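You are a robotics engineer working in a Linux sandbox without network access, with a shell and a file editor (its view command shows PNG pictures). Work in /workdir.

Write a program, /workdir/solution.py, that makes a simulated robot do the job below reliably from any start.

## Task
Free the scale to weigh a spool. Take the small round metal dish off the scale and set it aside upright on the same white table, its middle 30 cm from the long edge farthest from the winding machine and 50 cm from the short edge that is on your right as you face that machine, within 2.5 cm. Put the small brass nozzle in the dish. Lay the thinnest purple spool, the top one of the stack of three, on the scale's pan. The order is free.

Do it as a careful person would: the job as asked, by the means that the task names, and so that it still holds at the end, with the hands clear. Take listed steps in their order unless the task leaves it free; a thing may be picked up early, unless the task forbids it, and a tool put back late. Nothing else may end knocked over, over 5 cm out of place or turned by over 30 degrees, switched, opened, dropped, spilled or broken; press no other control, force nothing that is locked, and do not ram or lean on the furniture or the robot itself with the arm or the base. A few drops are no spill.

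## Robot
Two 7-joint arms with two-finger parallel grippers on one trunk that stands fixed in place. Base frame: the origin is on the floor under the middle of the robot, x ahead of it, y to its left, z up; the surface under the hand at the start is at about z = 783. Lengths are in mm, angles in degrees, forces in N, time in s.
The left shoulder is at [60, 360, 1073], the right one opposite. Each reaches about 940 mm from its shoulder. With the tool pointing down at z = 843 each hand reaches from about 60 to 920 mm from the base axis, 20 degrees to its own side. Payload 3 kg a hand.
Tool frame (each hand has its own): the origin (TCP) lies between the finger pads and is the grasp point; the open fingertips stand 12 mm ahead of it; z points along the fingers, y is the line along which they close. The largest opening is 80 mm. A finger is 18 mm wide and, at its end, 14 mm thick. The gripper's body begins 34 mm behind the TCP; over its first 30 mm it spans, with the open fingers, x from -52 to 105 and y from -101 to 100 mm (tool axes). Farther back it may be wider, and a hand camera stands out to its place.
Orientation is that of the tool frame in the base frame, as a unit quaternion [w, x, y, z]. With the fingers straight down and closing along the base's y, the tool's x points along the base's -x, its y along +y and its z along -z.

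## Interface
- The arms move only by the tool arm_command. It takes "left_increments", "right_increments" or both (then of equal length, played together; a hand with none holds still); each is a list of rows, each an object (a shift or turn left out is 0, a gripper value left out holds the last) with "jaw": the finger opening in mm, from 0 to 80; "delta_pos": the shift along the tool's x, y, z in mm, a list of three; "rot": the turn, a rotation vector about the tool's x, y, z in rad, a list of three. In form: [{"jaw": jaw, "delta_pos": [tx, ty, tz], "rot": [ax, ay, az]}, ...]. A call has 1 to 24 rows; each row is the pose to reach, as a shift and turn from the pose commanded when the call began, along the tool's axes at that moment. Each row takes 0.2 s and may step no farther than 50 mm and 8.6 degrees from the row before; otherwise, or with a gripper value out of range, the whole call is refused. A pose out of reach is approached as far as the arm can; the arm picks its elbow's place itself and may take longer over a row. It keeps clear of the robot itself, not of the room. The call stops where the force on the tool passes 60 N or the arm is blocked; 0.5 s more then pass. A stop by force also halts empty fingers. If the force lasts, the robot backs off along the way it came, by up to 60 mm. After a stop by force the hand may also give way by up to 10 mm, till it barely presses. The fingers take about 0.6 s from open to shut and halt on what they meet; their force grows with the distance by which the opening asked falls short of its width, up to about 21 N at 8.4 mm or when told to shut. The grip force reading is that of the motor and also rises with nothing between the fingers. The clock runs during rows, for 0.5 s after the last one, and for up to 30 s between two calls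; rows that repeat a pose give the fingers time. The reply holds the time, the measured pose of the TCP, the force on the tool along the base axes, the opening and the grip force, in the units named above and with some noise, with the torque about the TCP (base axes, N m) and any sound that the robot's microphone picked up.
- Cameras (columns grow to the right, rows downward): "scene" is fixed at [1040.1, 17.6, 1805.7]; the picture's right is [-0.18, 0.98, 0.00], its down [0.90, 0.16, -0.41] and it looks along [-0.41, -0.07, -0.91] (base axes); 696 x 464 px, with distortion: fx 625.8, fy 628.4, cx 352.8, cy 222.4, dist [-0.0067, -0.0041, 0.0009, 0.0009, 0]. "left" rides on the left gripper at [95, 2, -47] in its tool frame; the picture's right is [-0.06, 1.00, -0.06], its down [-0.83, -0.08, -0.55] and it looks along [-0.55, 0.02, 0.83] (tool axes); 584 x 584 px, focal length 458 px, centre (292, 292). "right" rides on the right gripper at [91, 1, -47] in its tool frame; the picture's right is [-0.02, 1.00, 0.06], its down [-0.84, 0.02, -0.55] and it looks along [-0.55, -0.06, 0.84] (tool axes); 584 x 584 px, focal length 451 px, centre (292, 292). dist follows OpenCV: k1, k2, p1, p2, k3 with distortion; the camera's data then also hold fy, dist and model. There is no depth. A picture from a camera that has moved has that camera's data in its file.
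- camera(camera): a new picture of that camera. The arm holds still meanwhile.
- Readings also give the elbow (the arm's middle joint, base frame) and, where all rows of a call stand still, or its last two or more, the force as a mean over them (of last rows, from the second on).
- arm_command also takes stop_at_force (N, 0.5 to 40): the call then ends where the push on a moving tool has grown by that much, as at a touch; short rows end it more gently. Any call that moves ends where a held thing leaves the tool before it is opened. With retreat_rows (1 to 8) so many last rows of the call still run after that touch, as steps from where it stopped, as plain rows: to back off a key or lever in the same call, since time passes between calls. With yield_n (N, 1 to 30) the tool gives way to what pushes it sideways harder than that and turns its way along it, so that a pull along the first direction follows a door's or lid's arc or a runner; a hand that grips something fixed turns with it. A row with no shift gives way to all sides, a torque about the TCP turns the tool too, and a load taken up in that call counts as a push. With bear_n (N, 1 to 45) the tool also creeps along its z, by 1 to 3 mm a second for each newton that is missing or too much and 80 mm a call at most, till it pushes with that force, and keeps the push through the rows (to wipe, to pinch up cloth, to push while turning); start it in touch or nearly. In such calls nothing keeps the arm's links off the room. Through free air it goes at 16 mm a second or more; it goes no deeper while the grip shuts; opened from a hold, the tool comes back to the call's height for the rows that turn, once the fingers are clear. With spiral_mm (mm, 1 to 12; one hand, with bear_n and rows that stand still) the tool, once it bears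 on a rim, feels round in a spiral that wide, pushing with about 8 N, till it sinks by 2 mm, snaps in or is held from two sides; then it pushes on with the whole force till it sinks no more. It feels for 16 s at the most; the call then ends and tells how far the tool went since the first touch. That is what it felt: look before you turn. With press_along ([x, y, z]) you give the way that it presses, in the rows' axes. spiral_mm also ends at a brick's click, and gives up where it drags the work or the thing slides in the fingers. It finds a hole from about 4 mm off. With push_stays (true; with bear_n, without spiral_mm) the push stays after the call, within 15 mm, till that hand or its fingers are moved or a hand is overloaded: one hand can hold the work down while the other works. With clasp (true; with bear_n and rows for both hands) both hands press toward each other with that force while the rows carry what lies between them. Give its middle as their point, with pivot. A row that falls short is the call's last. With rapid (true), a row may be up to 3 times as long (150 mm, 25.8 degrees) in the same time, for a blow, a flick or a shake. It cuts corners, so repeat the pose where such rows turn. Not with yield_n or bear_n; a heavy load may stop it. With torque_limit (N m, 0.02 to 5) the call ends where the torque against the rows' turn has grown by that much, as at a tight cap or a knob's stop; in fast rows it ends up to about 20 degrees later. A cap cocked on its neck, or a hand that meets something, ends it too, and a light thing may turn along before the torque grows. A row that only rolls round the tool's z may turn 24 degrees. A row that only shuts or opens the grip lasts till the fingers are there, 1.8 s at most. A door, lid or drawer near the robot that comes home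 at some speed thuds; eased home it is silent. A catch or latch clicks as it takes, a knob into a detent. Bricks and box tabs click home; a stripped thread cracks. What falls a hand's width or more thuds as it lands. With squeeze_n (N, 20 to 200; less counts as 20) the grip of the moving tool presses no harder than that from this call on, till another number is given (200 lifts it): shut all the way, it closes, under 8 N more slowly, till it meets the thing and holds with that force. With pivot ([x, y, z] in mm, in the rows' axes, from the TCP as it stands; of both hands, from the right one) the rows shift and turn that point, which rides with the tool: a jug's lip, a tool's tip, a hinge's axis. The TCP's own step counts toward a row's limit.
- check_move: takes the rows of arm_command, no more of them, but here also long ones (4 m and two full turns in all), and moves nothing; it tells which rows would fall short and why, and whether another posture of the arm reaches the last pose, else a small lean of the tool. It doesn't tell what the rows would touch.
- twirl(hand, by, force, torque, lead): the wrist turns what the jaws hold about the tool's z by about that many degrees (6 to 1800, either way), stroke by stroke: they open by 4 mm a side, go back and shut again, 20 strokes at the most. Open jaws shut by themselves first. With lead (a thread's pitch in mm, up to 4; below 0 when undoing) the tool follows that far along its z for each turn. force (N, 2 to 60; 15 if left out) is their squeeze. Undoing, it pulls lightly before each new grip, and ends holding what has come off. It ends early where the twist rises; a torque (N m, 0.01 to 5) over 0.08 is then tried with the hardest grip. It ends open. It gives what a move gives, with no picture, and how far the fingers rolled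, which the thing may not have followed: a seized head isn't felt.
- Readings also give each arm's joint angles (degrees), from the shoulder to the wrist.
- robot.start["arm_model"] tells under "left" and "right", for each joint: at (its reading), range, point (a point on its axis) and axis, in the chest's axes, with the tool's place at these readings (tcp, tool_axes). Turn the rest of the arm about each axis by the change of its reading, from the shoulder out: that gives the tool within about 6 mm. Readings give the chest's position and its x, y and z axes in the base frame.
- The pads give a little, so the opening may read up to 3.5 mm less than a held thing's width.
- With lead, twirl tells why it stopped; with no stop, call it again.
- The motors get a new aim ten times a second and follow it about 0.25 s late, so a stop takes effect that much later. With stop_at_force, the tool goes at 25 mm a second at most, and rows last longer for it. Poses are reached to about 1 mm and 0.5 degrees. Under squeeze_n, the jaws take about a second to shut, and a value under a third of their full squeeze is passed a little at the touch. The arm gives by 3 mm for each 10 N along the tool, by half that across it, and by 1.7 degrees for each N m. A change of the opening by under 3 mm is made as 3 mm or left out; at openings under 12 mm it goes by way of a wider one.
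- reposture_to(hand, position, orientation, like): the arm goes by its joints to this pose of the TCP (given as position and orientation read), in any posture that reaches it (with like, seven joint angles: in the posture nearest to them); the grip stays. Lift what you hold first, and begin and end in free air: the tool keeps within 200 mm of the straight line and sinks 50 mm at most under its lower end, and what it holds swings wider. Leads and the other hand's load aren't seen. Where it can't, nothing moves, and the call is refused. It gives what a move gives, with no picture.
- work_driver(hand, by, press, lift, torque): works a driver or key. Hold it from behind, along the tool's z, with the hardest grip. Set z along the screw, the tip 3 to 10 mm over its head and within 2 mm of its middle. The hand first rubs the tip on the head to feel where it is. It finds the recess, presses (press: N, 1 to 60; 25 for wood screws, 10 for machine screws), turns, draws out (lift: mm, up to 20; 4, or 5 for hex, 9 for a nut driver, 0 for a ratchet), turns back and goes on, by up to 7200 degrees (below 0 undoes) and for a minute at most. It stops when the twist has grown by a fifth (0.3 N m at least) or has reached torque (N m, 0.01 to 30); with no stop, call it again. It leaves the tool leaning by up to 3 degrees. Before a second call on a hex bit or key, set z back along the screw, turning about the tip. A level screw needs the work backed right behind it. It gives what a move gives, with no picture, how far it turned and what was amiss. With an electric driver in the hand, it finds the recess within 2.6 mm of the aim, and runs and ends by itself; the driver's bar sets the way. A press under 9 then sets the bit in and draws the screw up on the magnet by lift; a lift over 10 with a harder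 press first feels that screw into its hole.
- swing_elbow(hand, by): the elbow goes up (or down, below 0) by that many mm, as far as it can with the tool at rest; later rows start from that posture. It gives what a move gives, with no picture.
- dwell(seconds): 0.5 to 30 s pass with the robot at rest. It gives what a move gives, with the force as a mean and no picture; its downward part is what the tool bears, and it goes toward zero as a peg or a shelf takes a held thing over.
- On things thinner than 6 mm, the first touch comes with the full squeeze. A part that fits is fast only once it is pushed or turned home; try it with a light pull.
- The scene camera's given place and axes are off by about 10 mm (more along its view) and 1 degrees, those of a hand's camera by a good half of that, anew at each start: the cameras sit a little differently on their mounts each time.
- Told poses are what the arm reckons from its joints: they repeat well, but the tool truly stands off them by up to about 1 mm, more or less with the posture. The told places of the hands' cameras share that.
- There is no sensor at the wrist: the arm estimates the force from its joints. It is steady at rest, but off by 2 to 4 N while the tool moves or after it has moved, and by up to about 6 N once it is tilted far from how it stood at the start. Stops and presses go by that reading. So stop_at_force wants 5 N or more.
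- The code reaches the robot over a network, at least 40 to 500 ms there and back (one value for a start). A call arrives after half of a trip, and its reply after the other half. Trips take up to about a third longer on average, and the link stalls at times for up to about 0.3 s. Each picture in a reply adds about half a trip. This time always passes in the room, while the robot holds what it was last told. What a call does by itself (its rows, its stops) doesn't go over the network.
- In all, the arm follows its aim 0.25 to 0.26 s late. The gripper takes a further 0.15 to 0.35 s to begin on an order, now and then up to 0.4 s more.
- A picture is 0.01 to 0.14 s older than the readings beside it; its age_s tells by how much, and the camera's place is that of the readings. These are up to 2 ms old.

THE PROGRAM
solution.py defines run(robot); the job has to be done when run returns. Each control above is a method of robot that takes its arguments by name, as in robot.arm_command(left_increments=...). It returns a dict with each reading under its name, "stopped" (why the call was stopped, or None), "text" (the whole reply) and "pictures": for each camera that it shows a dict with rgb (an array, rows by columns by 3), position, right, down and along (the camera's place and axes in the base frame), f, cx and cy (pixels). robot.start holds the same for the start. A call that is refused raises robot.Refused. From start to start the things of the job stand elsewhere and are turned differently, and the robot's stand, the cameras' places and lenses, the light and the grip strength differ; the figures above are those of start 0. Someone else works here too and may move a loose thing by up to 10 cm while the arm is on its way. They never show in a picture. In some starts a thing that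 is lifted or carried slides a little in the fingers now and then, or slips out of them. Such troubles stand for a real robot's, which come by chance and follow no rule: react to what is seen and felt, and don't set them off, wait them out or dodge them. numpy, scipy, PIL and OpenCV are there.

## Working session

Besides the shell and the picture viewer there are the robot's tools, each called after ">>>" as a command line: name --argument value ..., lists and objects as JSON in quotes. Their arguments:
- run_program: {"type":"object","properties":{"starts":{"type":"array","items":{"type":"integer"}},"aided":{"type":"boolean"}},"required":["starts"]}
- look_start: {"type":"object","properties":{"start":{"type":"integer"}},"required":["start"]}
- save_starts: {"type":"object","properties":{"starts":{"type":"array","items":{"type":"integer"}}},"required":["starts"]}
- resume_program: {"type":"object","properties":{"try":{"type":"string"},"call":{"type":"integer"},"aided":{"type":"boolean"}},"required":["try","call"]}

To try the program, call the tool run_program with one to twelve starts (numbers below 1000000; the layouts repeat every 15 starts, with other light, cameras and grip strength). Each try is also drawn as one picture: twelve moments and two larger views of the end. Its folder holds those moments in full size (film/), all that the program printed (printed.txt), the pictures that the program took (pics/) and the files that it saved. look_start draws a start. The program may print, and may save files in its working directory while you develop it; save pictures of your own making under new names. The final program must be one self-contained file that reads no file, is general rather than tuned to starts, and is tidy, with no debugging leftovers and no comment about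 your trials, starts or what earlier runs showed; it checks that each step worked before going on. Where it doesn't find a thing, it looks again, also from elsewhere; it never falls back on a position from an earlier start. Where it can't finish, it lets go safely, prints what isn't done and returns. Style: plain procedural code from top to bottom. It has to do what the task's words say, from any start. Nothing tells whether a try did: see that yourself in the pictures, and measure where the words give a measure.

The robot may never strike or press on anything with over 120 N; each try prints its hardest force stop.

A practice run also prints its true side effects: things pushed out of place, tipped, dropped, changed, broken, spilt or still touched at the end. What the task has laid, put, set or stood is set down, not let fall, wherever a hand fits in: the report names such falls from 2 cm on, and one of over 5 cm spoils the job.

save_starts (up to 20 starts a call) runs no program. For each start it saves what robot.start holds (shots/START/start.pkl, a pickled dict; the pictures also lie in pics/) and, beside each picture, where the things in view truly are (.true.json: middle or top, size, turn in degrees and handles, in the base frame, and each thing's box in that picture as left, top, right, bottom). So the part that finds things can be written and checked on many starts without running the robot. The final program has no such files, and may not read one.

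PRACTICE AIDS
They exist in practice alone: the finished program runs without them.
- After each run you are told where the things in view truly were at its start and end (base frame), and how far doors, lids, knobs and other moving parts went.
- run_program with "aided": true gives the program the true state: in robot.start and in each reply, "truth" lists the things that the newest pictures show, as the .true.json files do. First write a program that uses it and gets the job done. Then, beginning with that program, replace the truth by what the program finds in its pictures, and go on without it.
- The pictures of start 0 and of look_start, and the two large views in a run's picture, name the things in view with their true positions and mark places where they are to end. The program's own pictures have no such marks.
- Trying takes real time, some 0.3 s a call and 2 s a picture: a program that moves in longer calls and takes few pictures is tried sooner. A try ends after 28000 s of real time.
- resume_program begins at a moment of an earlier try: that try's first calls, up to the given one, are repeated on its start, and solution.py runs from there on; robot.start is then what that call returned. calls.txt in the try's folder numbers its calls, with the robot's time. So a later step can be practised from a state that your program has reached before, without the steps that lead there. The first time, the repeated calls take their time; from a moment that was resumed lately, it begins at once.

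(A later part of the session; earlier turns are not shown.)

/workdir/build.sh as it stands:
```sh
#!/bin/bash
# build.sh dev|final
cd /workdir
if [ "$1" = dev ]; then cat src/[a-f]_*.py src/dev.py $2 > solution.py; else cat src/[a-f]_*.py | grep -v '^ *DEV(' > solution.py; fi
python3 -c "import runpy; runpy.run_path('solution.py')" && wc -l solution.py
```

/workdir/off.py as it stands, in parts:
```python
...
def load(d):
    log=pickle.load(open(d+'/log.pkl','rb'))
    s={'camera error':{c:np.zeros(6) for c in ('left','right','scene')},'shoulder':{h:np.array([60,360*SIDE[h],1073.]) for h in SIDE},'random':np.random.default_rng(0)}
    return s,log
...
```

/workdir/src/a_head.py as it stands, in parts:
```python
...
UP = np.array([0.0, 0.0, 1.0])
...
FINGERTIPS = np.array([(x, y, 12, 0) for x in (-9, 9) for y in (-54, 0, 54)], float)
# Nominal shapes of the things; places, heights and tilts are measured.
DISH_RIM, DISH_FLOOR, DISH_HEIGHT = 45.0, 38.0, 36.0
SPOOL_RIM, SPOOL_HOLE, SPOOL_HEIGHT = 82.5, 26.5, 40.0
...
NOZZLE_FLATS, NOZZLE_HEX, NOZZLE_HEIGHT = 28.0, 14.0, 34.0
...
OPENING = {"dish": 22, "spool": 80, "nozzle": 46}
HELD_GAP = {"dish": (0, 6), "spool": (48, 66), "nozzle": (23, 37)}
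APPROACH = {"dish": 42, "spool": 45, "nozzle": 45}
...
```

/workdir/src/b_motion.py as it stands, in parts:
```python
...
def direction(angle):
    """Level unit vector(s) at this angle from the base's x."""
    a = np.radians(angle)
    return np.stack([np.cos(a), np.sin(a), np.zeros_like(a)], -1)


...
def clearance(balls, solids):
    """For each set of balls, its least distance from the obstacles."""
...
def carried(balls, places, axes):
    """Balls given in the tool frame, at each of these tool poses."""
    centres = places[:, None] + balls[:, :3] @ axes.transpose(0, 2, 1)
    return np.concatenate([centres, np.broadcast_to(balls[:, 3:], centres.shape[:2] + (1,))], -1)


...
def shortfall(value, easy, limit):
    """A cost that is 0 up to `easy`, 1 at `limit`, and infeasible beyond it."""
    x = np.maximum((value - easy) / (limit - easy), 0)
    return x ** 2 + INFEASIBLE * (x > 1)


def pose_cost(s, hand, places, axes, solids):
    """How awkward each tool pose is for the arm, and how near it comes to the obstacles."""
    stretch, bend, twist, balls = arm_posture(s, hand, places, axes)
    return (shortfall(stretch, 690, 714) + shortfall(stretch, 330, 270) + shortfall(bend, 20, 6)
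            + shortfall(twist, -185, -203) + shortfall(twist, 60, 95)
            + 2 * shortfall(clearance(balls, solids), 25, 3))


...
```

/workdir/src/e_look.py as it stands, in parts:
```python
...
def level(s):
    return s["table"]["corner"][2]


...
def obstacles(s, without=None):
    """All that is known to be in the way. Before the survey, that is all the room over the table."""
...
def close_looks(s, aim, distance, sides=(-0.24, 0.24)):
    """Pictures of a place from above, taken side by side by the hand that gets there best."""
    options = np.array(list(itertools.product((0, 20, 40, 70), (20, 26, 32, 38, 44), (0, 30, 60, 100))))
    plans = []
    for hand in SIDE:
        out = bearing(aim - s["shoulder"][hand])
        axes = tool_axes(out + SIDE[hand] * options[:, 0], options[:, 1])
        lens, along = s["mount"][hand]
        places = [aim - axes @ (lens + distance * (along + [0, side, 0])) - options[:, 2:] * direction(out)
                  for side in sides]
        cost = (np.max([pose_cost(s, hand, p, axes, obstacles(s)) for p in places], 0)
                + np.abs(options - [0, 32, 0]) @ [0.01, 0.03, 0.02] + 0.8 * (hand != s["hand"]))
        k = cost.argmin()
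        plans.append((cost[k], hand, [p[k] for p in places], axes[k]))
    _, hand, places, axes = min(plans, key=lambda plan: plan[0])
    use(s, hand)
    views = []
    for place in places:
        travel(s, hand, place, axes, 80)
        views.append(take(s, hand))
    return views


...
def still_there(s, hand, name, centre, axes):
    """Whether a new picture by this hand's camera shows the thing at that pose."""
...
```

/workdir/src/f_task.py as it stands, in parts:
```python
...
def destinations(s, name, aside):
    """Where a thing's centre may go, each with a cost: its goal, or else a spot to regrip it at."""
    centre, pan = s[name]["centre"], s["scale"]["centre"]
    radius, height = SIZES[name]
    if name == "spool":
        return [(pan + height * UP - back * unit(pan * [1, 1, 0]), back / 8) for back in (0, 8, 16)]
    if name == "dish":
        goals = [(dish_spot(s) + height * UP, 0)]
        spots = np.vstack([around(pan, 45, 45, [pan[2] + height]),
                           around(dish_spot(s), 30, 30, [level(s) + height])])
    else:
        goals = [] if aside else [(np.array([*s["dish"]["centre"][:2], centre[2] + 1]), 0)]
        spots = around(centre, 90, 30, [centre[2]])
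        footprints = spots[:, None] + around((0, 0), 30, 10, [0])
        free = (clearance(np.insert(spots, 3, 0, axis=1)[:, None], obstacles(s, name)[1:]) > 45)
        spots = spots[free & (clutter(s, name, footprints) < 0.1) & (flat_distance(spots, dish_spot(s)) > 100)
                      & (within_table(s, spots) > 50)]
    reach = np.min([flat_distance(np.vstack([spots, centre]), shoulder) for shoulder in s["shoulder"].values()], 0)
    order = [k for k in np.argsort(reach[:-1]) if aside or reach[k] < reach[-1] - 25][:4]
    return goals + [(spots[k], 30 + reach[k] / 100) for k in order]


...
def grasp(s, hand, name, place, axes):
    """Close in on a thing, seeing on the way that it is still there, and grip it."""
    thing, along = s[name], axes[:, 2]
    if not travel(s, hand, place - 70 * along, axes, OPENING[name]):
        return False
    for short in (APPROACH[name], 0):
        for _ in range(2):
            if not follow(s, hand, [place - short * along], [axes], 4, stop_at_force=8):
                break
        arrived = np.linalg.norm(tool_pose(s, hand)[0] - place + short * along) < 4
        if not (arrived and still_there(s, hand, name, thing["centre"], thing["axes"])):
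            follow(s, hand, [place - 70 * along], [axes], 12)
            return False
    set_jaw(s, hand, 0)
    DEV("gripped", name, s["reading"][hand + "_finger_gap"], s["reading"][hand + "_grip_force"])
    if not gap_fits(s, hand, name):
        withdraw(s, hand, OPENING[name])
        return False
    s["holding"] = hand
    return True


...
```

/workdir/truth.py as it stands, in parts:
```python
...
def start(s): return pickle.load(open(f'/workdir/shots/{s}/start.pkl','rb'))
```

```bash
cd /workdir && cat off.py truth.py mont.py; ls runs; cat runs/009_start4/dev.txt | cut -c1-220 | head -70
```

```text
import pickle,glob,time,sys,os,numpy as np
np.set_printoptions(precision=1,suppress=True,linewidth=220)
VERB=[True]
def DEV(*a):
    if VERB[0]: print('  ',*a)
def TRUE(n): return ""
for f in sorted(glob.glob('/workdir/src/[a-f]_*.py')): exec(compile(open(f).read(),f,'exec'))
def load(d):
    log=pickle.load(open(d+'/log.pkl','rb'))
    s={'camera error':{c:np.zeros(6) for c in ('left','right','scene')},'shoulder':{h:np.array([60,360*SIDE[h],1073.]) for h in SIDE},'random':np.random.default_rng(0)}
    return s,log
def mk(s,log,tag=None):
    out=[]
    for p in log:
        if tag is None or p['tag']==tag:
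            s['reading']=p['reading'];v=make_view(s,p['cam'],p);v['tag']=p['tag'];out.append(v)
    return out
def cal(d):
    s,log=load(d)
    if not os.path.exists(d+'/cal.pkl'):
        z=calibrate(s,mk(s,log,'survey'));pickle.dump((s['camera error'],z),open(d+'/cal.pkl','wb'))
    s['camera error'],s['height']=pickle.load(open(d+'/cal.pkl','rb'))
    return s,log
def tru(log,name):
    for p in log:
        T=[t for t in p['truth'] if t['name']==name and (name!='filament spool' or t['size'][2]<45)]
        if T: return T[0]
DIRS=['runs/007_start4']+sorted(glob.glob('runs/008_*'),key=lambda d:int(d.split('start')[1]))
import json,pickle,numpy as np
def things(s):
    out=[]
    for c in ('scene','left','right'):
        for t in json.load(open(f'/workdir/shots/{s}/pics/000_{c}.true.json'))['things']:
            t={k:v for k,v in t.items() if k!='box'}
            if t not in out: out.append(t)
    return out
def start(s): return pickle.load(open(f'/workdir/shots/{s}/start.pkl','rb'))
import sys
from PIL import Image, ImageDraw
out,cols,sc=sys.argv[1],int(sys.argv[2]),float(sys.argv[3]);fs=sys.argv[4:]
ims=[Image.open(f).convert('RGB') for f in fs];ims=[i.resize((int(i.width*sc),int(i.height*sc)),Image.LANCZOS) for i in ims]
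w=max(i.width for i in ims);h=max(i.height for i in ims)
M=Image.new('RGB',(w*cols,h*((len(ims)+cols-1)//cols)))
for k,i in enumerate(ims):
    ImageDraw.Draw(i).text((3,3),fs[k][-34:],fill=(255,0,0));M.paste(i,(w*(k%cols),h*(k//cols)))
M.save(out)
002_start0
003_start0
004_start1
005_start2
006_start13
007_start4
008_start0
008_start1
008_start10
008_start11
008_start12
008_start2
008_start3
008_start5
008_start6
008_start7
008_start8
008_start9
009_start0
009_start4
 15    40 calibration 1864 2335 0.66 [-3.1  5.7 -2.4  0.3 -0.2 -0.6 -2.6  3.  -0.1  0.1  0.3 -0.2  7.3  3.3 11.9  0.6 -0.   0.3  4.5]
 15    40 table -5.6 [1071.  468.  724.] 609.0
 15    40 survey 787.5371459257964 [ 654.  -226.9  787.5] [857.   24.9 878.1] 0.74 [588.9 -24.6 942. ] 0.8
 15    40 big [ 580.  -570.8  856.1] 0.85
 17    57 fits dish [923.5  82.2 913.2] 0.87 [923.6  82.5 912.9] 0.87 1
 17    57 locate dish 0 (([923.5,  82.2, 913.8]), 0.87, 0, 0.997) TRUE [923.0, 81.0, 892.0] 0
 17    57 plan dish 3.45 ('left', ([902.1,  45.1, 905.8]), ([-30.,  34.,  11.]), ([ 642.9, -268.3,  815.5]), ([-15.,  34.,  11.]))
 18    62 still dish 0.78 [923.5  82.2 913.8] TRUE [923.0, 81.0, 892.0] 0
 19    65 still dish 0.7 [923.5  82.2 913.8] TRUE [923.0, 81.0, 892.0] 0
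 19    67 gripped dish 4.8 34.4
 19    77 carried dish None 4.8 34.9 [ 643.3 -269.   848.1] [60.8, 70.4, -20.1, 49.9, -16.3, 41.8, -131.0]
 19    81 lowered 2.4 False [-2.1, 0.7, 9.9] 4.8
 21    90 fits dish [ 655.6 -226.1  824.1] 0.89 [ 655.2 -226.2  823.8] 0.89 1
 21    90 locate dish 0 (([ 655.6, -226.1,  823.7]), 0.89, 0, 1.002) TRUE [655.0, -226.0, 804.0] 0
 23    96 fits spool [589.1 -25.3 943.2] 0.87 [588.9 -24.9 943.3] 0.87 2
 23    96 locate spool 0 (([589.1, -25.3, 942.4]), 0.87, 0, 1.011) TRUE [588.0, -26.0, 922.0] 0
 23    96 plan spool 0.96 ('left', ([561.6,  22.4, 924.4]), ([30., 12., -0.]), ([829.4,  72.6, 900.1]), ([30., 12., -0.]))
 24   102 still spool 0.72 [589.1 -25.3 942.4] TRUE [588.0, -26.0, 922.0] 0
 25   105 still spool 0.37 [589.1 -25.3 942.4] TRUE [588.0, -26.0, 922.0] 0
 27   112 fits spool [589.  -25.1 944.8] 0.86 [588.8 -24.9 944. ] 0.87 2
 27   112 locate spool 0 (([589. , -25.1, 942.9]), 0.86, 0, 1.004) TRUE [588.0, -26.0, 922.0] 0
 27   112 plan spool 0.98 ('left', ([561.7,  22.3, 924.9]), ([30., 12., -0.]), ([829.6,  72.3, 900.1]), ([30., 12., -0.]))
 28   118 still spool 0.72 [589.  -25.1 942.9] TRUE [588.0, -26.0, 922.0] 0
 29   122 still spool 0.37 [589.  -25.1 942.9] TRUE [588.0, -26.0, 922.0] 0
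 31   129 fits spool [589.2 -25.  943.9] 0.86 [589.1 -25.1 944.6] 0.86 1
 31   129 locate spool 0 (([589.2, -25. , 942.6]), 0.86, 0, 1.007) TRUE [588.0, -26.0, 922.0] 0
 31   129 plan spool 0.97 ('left', ([561.8,  22.5, 924.6]), ([30., 12., -0.]), ([829.5,  72.5, 900.1]), ([30., 12., -0.]))
 32   135 still spool 0.72 [589.2 -25.  942.6] TRUE [588.0, -26.0, 922.0] 0
 33   139 still spool 0.37 [589.2 -25.  942.6] TRUE [588.0, -26.0, 922.0] 0
 35   147 fits spool [589.  -24.9 944.3] 0.86 [588.7 -24.9 944.3] 0.86 2
 35   147 locate spool 0 (([589. , -24.9, 942.8]), 0.86, 0, 1.004) TRUE [588.0, -26.0, 922.0] 0
 35   147 plan spool 0.98 ('left', ([561.6,  22.5, 924.8]), ([30., 12., -0.]), ([829.6,  72.3, 900.1]), ([30., 12., -0.]))
 36   153 still spool 0.72 [589.  -24.9 942.8] TRUE [588.0, -26.0, 922.0] 0
 37   156 still spool 0.4 [589.  -24.9 942.8] TRUE [588.0, -26.0, 922.0] 0
 39   163 fits spool [589.3 -25.3 945.1] 0.86 [589.1 -25.2 943.6] 0.87 1
 39   163 locate spool 0 (([589.3, -25.3, 943. ]), 0.86, 0, 1.0) TRUE [588.0, -26.0, 922.0] 0
 39   163 plan spool 0.99 ('left', ([562. ,  21.9, 925. ]), ([30., 12., -0.]), ([829.7,  72.1, 900.1]), ([30., 12., -0.]))
 40   169 still spool 0.72 [589.3 -25.3 943. ] TRUE [588.0, -26.0, 922.0] 0
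 41   173 still spool 0.39 [589.3 -25.3 943. ] TRUE [588.0, -26.0, 922.0] 0
 43   180 fits spool [589.2 -24.9 942.7] 0.86 [589.1 -24.7 943.4] 0.86 2
 43   180 locate spool 0 (([589.2, -24.9, 942.2]), 0.86, 0, 1.008) TRUE [588.0, -26.0, 922.0] 0
 43   180 plan spool 0.97 ('left', ([561.7,  22.7, 924.2]), ([30., 12., -0.]), ([829.5,  72.5, 900.1]), ([30., 12., -0.]))
 44   186 still spool 0.72 [589.2 -24.9 942.2] TRUE [588.0, -26.0, 922.0] 0
 45   190 still spool 0.37 [589.2 -24.9 942.2] TRUE [588.0, -26.0, 922.0] 0
 47   196 fits spool [589.3 -25.  943.2] 0.86 [589.1 -24.8 943.4] 0.86 2
 47   196 locate spool 0 (([589.3, -25. , 942.4]), 0.86, 0, 1.009) TRUE [588.0, -26.0, 922.0] 0
 49   207 locate nozzle 0 (([ 749.2, -471. ,  794.5]), 0.8, 0, 0.993) TRUE [749.0, -472.0, 803.0] 0
 49   207 plan nozzle 2.19 ('right', ([ 750.6, -471.6,  802.9]), ([-201.7,   10. ,    0. ]), ([ 654.3, -225.2,  803.9]), ([-216.7,   10. ,    0. ]))
 50   217 still nozzle 1.02 [ 0.8 -0.8  0. ] TRUE [749.0, -472.0, 803.0] 0
 51   221 still nozzle 1.28 [ 0.6 -1.3  0. ] TRUE [749.0, -472.0, 803.0] 0
 51   223 gripped nozzle 30.5 34.8
 51   229 carried nozzle None 30.5 35.3 [ 655.4 -225.3  850.5] [58.1, 47.4, -54.0, 104.8, 51.2, 63.1, 17.0]
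 52   229 still dish 0.79 [ 655.6 -226.1  823.7] TRUE [655.0, -226.0, 804.0] 0
 52   235 lowered 3.2 True [1.3, 0.1, 0.5] 30.5
 52   236 lowered 3.1 True [1.1, -0.1, 1.6] 30.5
 54   256 locate nozzle 0 (([ 652.6, -225.7,  794.5]), 0.87, 0, 0.996) TRUE [653.0, -226.0, 807.0] 0
 56   261 fits dish [ 656.3 -225.   823.6] 0.88 [ 656.5 -224.5  823.9] 0.88 1
 56   261 locate dish 0 (([ 656.3, -225. ,  823.6]), 0.88, 0, 0.995) TRUE [656.0, -226.0, 804.0] 0
 58   266 fits spool [591.9 -18.5 942.4] 0.85 [591.2 -18.7 943.2] 0.86 3
 58   266 locate spool 0 (([591.9, -18.5, 942.1]), 0.85, 0, 1.009) TRUE [591.0, -20.0, 922.0] 0
 58   266 plan spool 1.46 ('left', ([564.4,  29.2, 924.1]), ([30., 12., -0.]), ([829.4,  72.6, 900.1]), ([30., 12., -0.]))
 59   279 still spool 0.72 [591.9 -18.5 942.1] TRUE [591.0, -20.0, 922.0] 0
 60   283 still spool 0.36 [591.9 -18.5 942.1] TRUE [591.0, -20.0, 922.0] 0
 62   290 fits spool [592.5 -19.2 943.1] 0.86 [592.4 -19.  943.6] 0.87 1
 62   290 locate spool 0 (([592.5, -19.2, 942.4]), 0.86, 0, 1.007) TRUE [591.0, -20.0, 922.0] 0
 62   290 plan spool 0.97 ('left', ([565.1,  28.4, 924.4]), ([30., 12., -0.]), ([829.5,  72.5, 900.1]), ([30., 12., -0.]))
 63   296 still spool 0.72 [592.5 -19.2 942.4] TRUE [591.0, -20.0, 922.0] 0
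 64   299 still spool 0.4 [592.5 -19.2 942.4] TRUE [591.0, -20.0, 922.0] 0
 66   306 fits spool [592.6 -19.1 944.1] 0.86 [591.9 -19.1 943.3] 0.87 1
 66   306 locate spool 0 (([592.6, -19.1, 942.7]), 0.86, 0, 1.005) TRUE [591.0, -20.0, 922.0] 0
```

```bash
cd /workdir && head -c 600 runs/009_start4/calls.txt; echo; ls runs/009_start4 runs/009_start4/film; python3 - <<'E'
import pickle,numpy as np
L=pickle.load(open('/workdir/runs/009_start4/log.pkl','rb'))
for i in range(45,60):
    p=L[i];r=p['reading']
    sp=[t['centre'] for t in p['truth'] if t['name']=='filament spool' and t['size'][2]<45]
    print(i,p['cam'],p['tag'],r['time_s'],r[p['cam']+'_position'],r[p['cam']+'_joint angles'],r[p['cam']+'_elbow'],sp)
E
```

```text
1 2.5 s arm_command
2 2.7 s camera
3 5.6 s arm_command
4 5.8 s camera
5 8.8 s arm_command
6 9.0 s camera
7 11.7 s arm_command
8 12.0 s camera
9 15.2 s arm_command
10 15.4 s camera
11 18.4 s arm_command
12 18.6 s camera
13 22.8 s arm_command
14 25.5 s arm_command
15 25.7 s camera
16 28.5 s arm_command
17 28.7 s camera
18 31.6 s arm_command
19 31.9 s camera
20 34.9 s arm_command
21 35.1 s camera
22 37.1 s arm_command
23 37.3 s camera
24 40.1 s arm_command
25 40.4 s camera
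26 54.4 s arm_command
27 54.6 s camera
28 57.1 s arm_command
29 57.2 s camera
30 59.6 s arm_command
31 61.9 s arm_command
32 
runs/009_start4:
calls.txt
dev.txt
film
film.png
log.pkl
pics
printed.txt
solution.py

runs/009_start4/film:
00_0s.png
01_25s.png
02_60s.png
03_91s.png
04_116s.png
05_151s.png
06_190s.png
07_245s.png
08_310s.png
09_409s.png
10_506s.png
11_620s.png
45 left close_looks:spool 194.6 [553.8, -79.1, 1155.4] [39.4, 3.9, 4.5, 110.9, -24.3, 38.8, -136.5] [136.0, 288.9, 1383.0] [[588.0, -26.0, 922.0]]
46 left close_looks:spool 196.5 [592.0, 59.0, 1154.7] [32.3, -5.4, -2.1, 123.5, -14.4, 31.5, -155.4] [106.0, 335.0, 1395.1] [[588.0, -26.0, 922.0]]
47 right close_looks:nozzle 204.7 [725.8, -505.1, 940.2] [5.6, 25.5, -18.3, 111.7, 19.7, 25.3, -196.7] [268.0, -365.9, 1324.1] [[588.0, -26.0, 922.0]]
48 right close_looks:nozzle 206.6 [745.1, -396.7, 940.2] [17.6, 26.6, -21.1, 110.9, 14.3, 24.9, -182.8] [270.1, -324.9, 1321.1] [[588.0, -26.0, 922.0]]
49 right still_there:nozzle 216.8 [757.8, -474.9, 846.9] [22.0, 62.2, -49.6, 73.0, 45.8, 75.6, -8.8] [365.8, -304.0, 1172.9] [[588.0, -26.0, 922.0]]
50 right still_there:nozzle 220.6 [750.7, -471.6, 802.9] [22.0, 64.2, -47.1, 75.3, 47.2, 70.8, -9.8] [369.1, -300.1, 1160.0] [[588.0, -26.0, 922.0]]
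51 right still_there:dish 229.0 [655.4, -225.3, 850.5] [58.1, 47.4, -54.0, 104.8, 51.2, 63.1, 17.0] [257.0, -170.1, 1251.1] [[588.0, -26.0, 922.0]]
52 right close_looks:nozzle 248.9 [644.1, -262.2, 944.5] [27.2, 11.8, -16.8, 131.8, 13.6, 17.1, -194.0] [197.0, -316.0, 1366.1] [[588.0, -26.0, 922.0]]
53 right close_looks:nozzle 255.9 [619.1, -153.8, 942.4] [40.3, 12.7, -19.5, 131.0, 1.5, 17.2, -172.5] [189.0, -287.0, 1364.2] [[591.0, -20.0, 922.0]]
54 right close_looks:dish 259.2 [652.8, -267.5, 988.8] [28.2, 7.9, -19.2, 129.0, 10.4, 23.8, -192.1] [179.0, -327.2, 1375.1] [[591.0, -20.0, 922.0]]
55 right close_looks:dish 261.1 [627.7, -149.7, 988.9] [42.3, 8.8, -21.7, 128.1, -0.5, 23.7, -170.4] [172.8, -299.0, 1373.0] [[591.0, -20.0, 922.0]]
56 right close_looks:spool 263.7 [578.4, -90.4, 1152.2] [45.4, -10.7, -17.7, 129.4, -0.9, 29.4, -184.3] [90.9, -363.9, 1397.9] [[591.0, -20.0, 922.0]]
57 right close_looks:spool 266.1 [499.9, 31.8, 1153.1] [47.4, -9.4, -5.2, 128.6, -11.9, 29.3, -161.7] [84.9, -343.2, 1398.0] [[591.0, -20.0, 922.0]]
58 left still_there:spool 279.2 [556.3, 23.5, 967.6] [31.0, 13.6, 5.4, 118.3, -17.7, 44.5, -101.4] [188.1, 274.0, 1360.9] [[591.0, -20.0, 922.0]]
59 left still_there:spool 282.7 [564.5, 28.5, 924.0] [30.5, 18.3, 4.7, 118.7, -19.8, 39.4, -100.2] [209.0, 264.0, 1347.0] [[591.0, -20.0, 922.0]]
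```

```bash
cd /workdir && python3 - <<'E'
import re
def sub(f,a,b):
    t=open(f).read(); assert t.count(a)==1,(f,a,t.count(a)); open(f,'w').write(t.replace(a,b))
sub('src/e_look.py','''        cost = (np.max([pose_cost(s, hand, p, axes, obstacles(s)) for p in places], 0)
''','''        cost = (np.max([pose_cost(s, hand, p, axes, solids)
                        + shortfall(clearance(carried(FINGERTIPS, p, axes), solids), 50, 22)
                        for p in places], 0)
''')
sub('src/e_look.py','''    options = np.array(list(itertools.product((0, 20, 40, 70), (20, 26, 32, 38, 44), (0, 30, 60, 100))))
    plans = []
''','''    options = np.array(list(itertools.product((0, 20, 40, 70), (20, 26, 32, 38, 44), (0, 30, 60, 100),
                                              (0, 25, 50, 80))))
    solids, plans = obstacles(s), []
''')
sub('src/e_look.py','''        places = [aim - axes @ (lens + distance * (along + [0, side, 0])) - options[:, 2:] * direction(out)
                  for side in sides]
''','''        places = [aim - axes @ (lens + distance * (along + [0, side, 0]))
                  + options[:, 2:] @ [-direction(out), UP] for side in sides]
''')
sub('src/e_look.py','np.abs(options - [0, 32, 0]) @ [0.01, 0.03, 0.02]','np.abs(options - [0, 32, 0, 0]) @ [0.01, 0.03, 0.02, 0.02]')
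sub('src/f_task.py','''        if not (arrived and still_there(s, hand, name, thing["centre"], thing["axes"])):
''','''        if not arrived or short and not still_there(s, hand, name, thing["centre"], thing["axes"]):
''')
sub('src/a_head.py','"dish": (0, 6)','"dish": (1.5, 9)')
sub('src/f_task.py','centre[2] + 1]), 0)]','level(s) + NOZZLE_HEX / 2 + DISH_BOTTOM]), 0)]' if False else 'centre[2] + DISH_BOTTOM]), 0)]')
sub('src/a_head.py','DISH_RIM, DISH_FLOOR, DISH_HEIGHT = 45.0, 38.0, 36.0','DISH_RIM, DISH_FLOOR, DISH_HEIGHT, DISH_BOTTOM = 45.0, 38.0, 36.0, 3.0')
E
cat > summ.py <<'E'
import sys,re,glob
# short summary of dev.txt of runs
for d in sorted(glob.glob('/workdir/runs/'+sys.argv[1]+'*'),key=lambda d:(d.split('_')[0],int(re.findall(r'start(\d+)',d)[0]))):
    print('==',d.split('/')[-1], open(d+'/printed.txt').read().count('Done:'),'done')
    try: L=open(d+'/dev.txt').read().split('\n')
    except Exception as e: print(e); continue
    keys=sys.argv[2].split(',') if len(sys.argv)>2 else ['plan','gripped','STOP','lowered']
    for l in L:
        w=l.split()
        if len(w)>2 and w[2] in keys: print(re.sub(r' +',' ',l.replace('([','[').replace('])',']').replace(',',''))[:int(sys.argv[3]) if len(sys.argv)>3 else 170])
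E
./build.sh dev
```

```text
1182 solution.py
```

>>> run_program --starts '[0,4,1]' --aided true

```text
start 0: the program ran to its end; ended at 218 s after 113 calls; force stops 0; side effects: none; picture: runs/010_start0/film.png
truly, at the start (base frame, mm): sample pan middle [811.0, 167.0, 889.0], turned 130.0 degrees; weighing table top top [672.0, 60.0, 783.0], turned -88.0 degrees; brass nozzle middle [869.0, -293.0, 800.0], turned 30.0 degrees; filament spool middle [585.0, 140.0, 919.0], turned -22.0 degrees; counting scale pan top [880.0, 203.0, 871.0], turned -13.0 degrees; filament spool middle [585.0, 144.0, 874.0], turned -84.0 degrees; filament spool middle [590.0, 141.0, 816.0], turned -97.0 degrees; work order middle [554.0, 461.0, 783.0], its own corners [[438.0, 516.0, 783.0], [463.0, 371.0, 783.0], [670.0, 406.0, 783.0], [645.0, 552.0, 784.0]], 100% lying open; cleaning rag middle [535.0, -152.0, 784.0], its own corners [[444.0, -55.0, 784.0], [481.0, -269.0, 784.0], [620.0, -248.0, 784.0], [583.0, -34.0, 784.0]], 100% lying open
truly, at the end (base frame, mm): sample pan middle [669.0, -86.0, 801.0], turned 130.0 degrees; weighing table top top [672.0, 60.0, 783.0], turned -88.0 degrees; brass nozzle middle [674.0, -84.0, 804.0], turned 3.0 degrees; filament spool middle [882.0, 205.0, 891.0], turned -22.0 degrees; counting scale pan top [880.0, 203.0, 871.0], turned -13.0 degrees; work order middle [554.0, 461.0, 783.0], its own corners [[438.0, 516.0, 783.0], [463.0, 371.0, 783.0], [670.0, 406.0, 783.0], [645.0, 552.0, 784.0]], 100% lying open; filament spool middle [642.0, -438.0, 816.0], turned -88.0 degrees
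truly, parts that move: counting scale tare key slides from 0 (shut) to 2 (open) mm: -0 at the start, -0 to -0 on the way, -0 at the end
Done: the dish set aside at its spot on the table
Done: the top spool laid on the scale's pan
Done: the nozzle put in the dish

start 4: the program ran to its end; ended at 182 s after 98 calls; force stops 0; side effects: none; picture: runs/010_start4/film.png
truly, at the start (base frame, mm): sample pan middle [923.0, 81.0, 892.0], turned -171.0 degrees; weighing table top top [671.0, -84.0, 786.0], turned -96.0 degrees; brass nozzle middle [749.0, -472.0, 803.0], turned 164.0 degrees; filament spool middle [588.0, -26.0, 922.0], turned -108.0 degrees; counting scale pan top [857.0, 24.0, 874.0], turned -9.0 degrees; filament spool middle [585.0, -21.0, 877.0], turned 64.0 degrees; cleaning rag middle [509.0, -277.0, 787.0], its own corners [[431.0, -169.0, 787.0], [441.0, -386.0, 787.0], [581.0, -383.0, 787.0], [571.0, -166.0, 787.0]], 100% lying open; filament spool middle [584.0, -6.0, 819.0], turned -115.0 degrees; marker pen middle [776.0, -335.0, 796.0], turned -69.0 degrees; work order middle [606.0, 329.0, 787.0], its own corners [[498.0, 398.0, 787.0], [504.0, 251.0, 787.0], [714.0, 260.0, 787.0], [708.0, 407.0, 788.0]], 100% lying open; filament spool middle [579.0, -574.0, 819.0], turned -96.0 degrees
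truly, at the end (base frame, mm): sample pan middle [657.0, -228.0, 804.0], turned -156.0 degrees; weighing table top top [671.0, -84.0, 786.0], turned -96.0 degrees; brass nozzle middle [658.0, -228.0, 807.0], turned 105.0 degrees; filament spool middle [855.0, 24.0, 894.0], turned -108.0 degrees; counting scale pan top [857.0, 24.0, 874.0], turned -9.0 degrees; filament spool middle [579.0, -574.0, 819.0], turned -96.0 degrees
truly, parts that move: counting scale tare key slides from 0 (shut) to 2 (open) mm: -0 at the start, -0 to -0 on the way, -0 at the end; line fifteen winder clamp lever turns from 0 (shut) to 70 (open) degrees: 0 at the start, 0 to 0 on the way, 0 at the end; line fifteen winder reset button slides from 0 (shut) to 4 (open) mm: -0 at the start, -0 to -0 on the way, -0 at the end
Done: the dish set aside at its spot on the table
Done: the top spool laid on the scale's pan
Done: the nozzle put in the dish

start 1: the program ran to its end; ended at 246 s after 113 calls; force stops 0; side effects: none; picture: runs/010_start1/film.png
truly, at the start (base frame, mm): sample pan middle [911.0, 211.0, 880.0], turned 109.0 degrees; weighing table top top [657.0, 18.0, 775.0], turned -91.0 degrees; brass nozzle middle [696.0, -343.0, 792.0], turned -146.0 degrees; filament spool middle [575.0, 95.0, 911.0], turned -4.0 degrees; counting scale pan top [863.0, 158.0, 863.0], turned -11.0 degrees; cleaning rag middle [512.0, -188.0, 775.0], its own corners [[424.0, -87.0, 776.0], [453.0, -303.0, 776.0], [592.0, -287.0, 776.0], [564.0, -72.0, 776.0]], 100% lying open; filament spool middle [573.0, 89.0, 866.0], turned -130.0 degrees; filament spool middle [606.0, -477.0, 808.0], turned -91.0 degrees; filament spool middle [573.0, 82.0, 808.0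], turned -77.0 degrees
truly, at the end (base frame, mm): sample pan middle [652.0, -126.0, 792.0], turned 110.0 degrees; weighing table top top [657.0, 18.0, 775.0], turned -91.0 degrees; brass nozzle middle [651.0, -130.0, 796.0], turned -146.0 degrees; filament spool middle [861.0, 156.0, 883.0], turned -5.0 degrees; counting scale pan top [863.0, 158.0, 863.0], turned -11.0 degrees; filament spool middle [606.0, -477.0, 808.0], turned -91.0 degrees; work order middle [556.0, 424.0, 775.0], its own corners [[442.0, 484.0, 775.0], [461.0, 337.0, 775.0], [669.0, 364.0, 775.0], [650.0, 511.0, 776.0]], 100% lying open
truly, parts that move: line fifteen winder clamp lever turns from 0 (shut) to 70 (open) degrees: 0 at the start, 0 to 0 on the way, 0 at the end; counting scale tare key slides from 0 (shut) to 2 (open) mm: -0 at the start, -0 to -0 on the way, -0 at the end
Done: the dish set aside at its spot on the table
Done: the top spool laid on the scale's pan
Done: the nozzle put in the dish
```

```bash
cd /workdir && python3 summ.py 010
```

```text
== 010_start0 3 done
 17 52 plan dish 0.0 ('left' [782.6 139.6 894. ] [135. -0. -11.] [ 642.3 -114.6 806.4] [135. -0. -11.])
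 18 67 gripped dish 3.5 20.9
 18 78 lowered -0.4 False [0.1 -0.4 3.7] 3.5
 22 95 plan spool 0.02 ('left' [533.3 156.1 922.3] [75. -0. 0.] [828.6 221. 892.3] [75. -0. 0.])
 23 107 gripped spool 56.8 21.3
 23 118 lowered 1.8 True [0.1 0.5 -3.4] 56.8
 27 140 plan nozzle 0.95 ('right' [ 867.2 -291.5 798.8] [-30.3 10. 0. ] [673.3 -86. 801.8] [-30.3 10. 0. ])
 28 151 gripped nozzle 31.2 21.0
 28 155 STOP carry stopped in row 8 (right hand): the held thing left the tool; the commanded pose is now the [] [790.2 -210.9 828.3]
 30 163 plan nozzle 0.46 ('right' [ 806.4 -240.5 798.2] [2.7 5. 0. ] [672.8 -85.1 801.2] [2.7 5. 0. ])
 31 172 gripped nozzle 30.9 21.4
 32 183 lowered 1.9 True [0.3 -0.8 0.7] 30.9
== 010_start1 3 done
 17 58 plan dish 0.35 ('left' [869.8 210.9 885.5] [ 90. 0. -11.] [ 614.4 -147.7 796.7] [120. -0. -11.])
 22 82 plan dish 0.0 ('left' [825.5 174.6 885.6] [135. -0. -11.] [ 621.6 -156. 796.7] [135. -0. -11.])
 23 99 gripped dish 2.9 67.0
 23 113 lowered 0.7 False [-4.5 -0.9 4.5] 2.9
 27 133 plan spool 0.0 ('left' [527.2 122.7 909.5] [60. -0. 0.] [813.6 186.4 884.8] [60. -0. 0.])
 28 147 gripped spool 54.5 66.6
 28 159 lowered -2.7 False [-1.5 -0.3 -6.1] 54.5
 32 178 plan nozzle 4.17 ('right' [ 695.7 -341.2 789.6] [-84.9 15. 0. ] [ 652.2 -130.1 792.6] [-84.9 15. 0. ])
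 33 197 gripped nozzle 30.8 66.6
 34 210 lowered 1.0 True [1.8 -0.8 1.6] 30.8
== 010_start4 3 done
 17 52 plan dish 3.49 ('left' [901.9 45.1 904.8] [-30. 34. 11.] [ 643.9 -268.4 815.3] [-15. 34. 11.])
 18 62 gripped dish 4.8 34.8
 18 75 lowered 1.2 True [-1.2 1.3 4.0] 4.8
 22 89 plan spool 0.96 ('left' [561.5 22.4 924.6] [30. 12. -0.] [829.4 72.4 899.2] [30. 12. -0.])
 23 101 gripped spool 55.8 34.5
 23 110 lowered -1.9 False [-4.4 0.5 1.0] 55.8
 27 130 plan nozzle 1.76 ('right' [ 749.3 -471.3 801.3] [-14.1 -0. 0. ] [ 656.6 -227.6 804.3] [-74.1 -0. 0. ])
 28 140 gripped nozzle 30.8 34.9
 29 152 lowered 0.3 True [1.7 -0.6 0.9] 30.8
```

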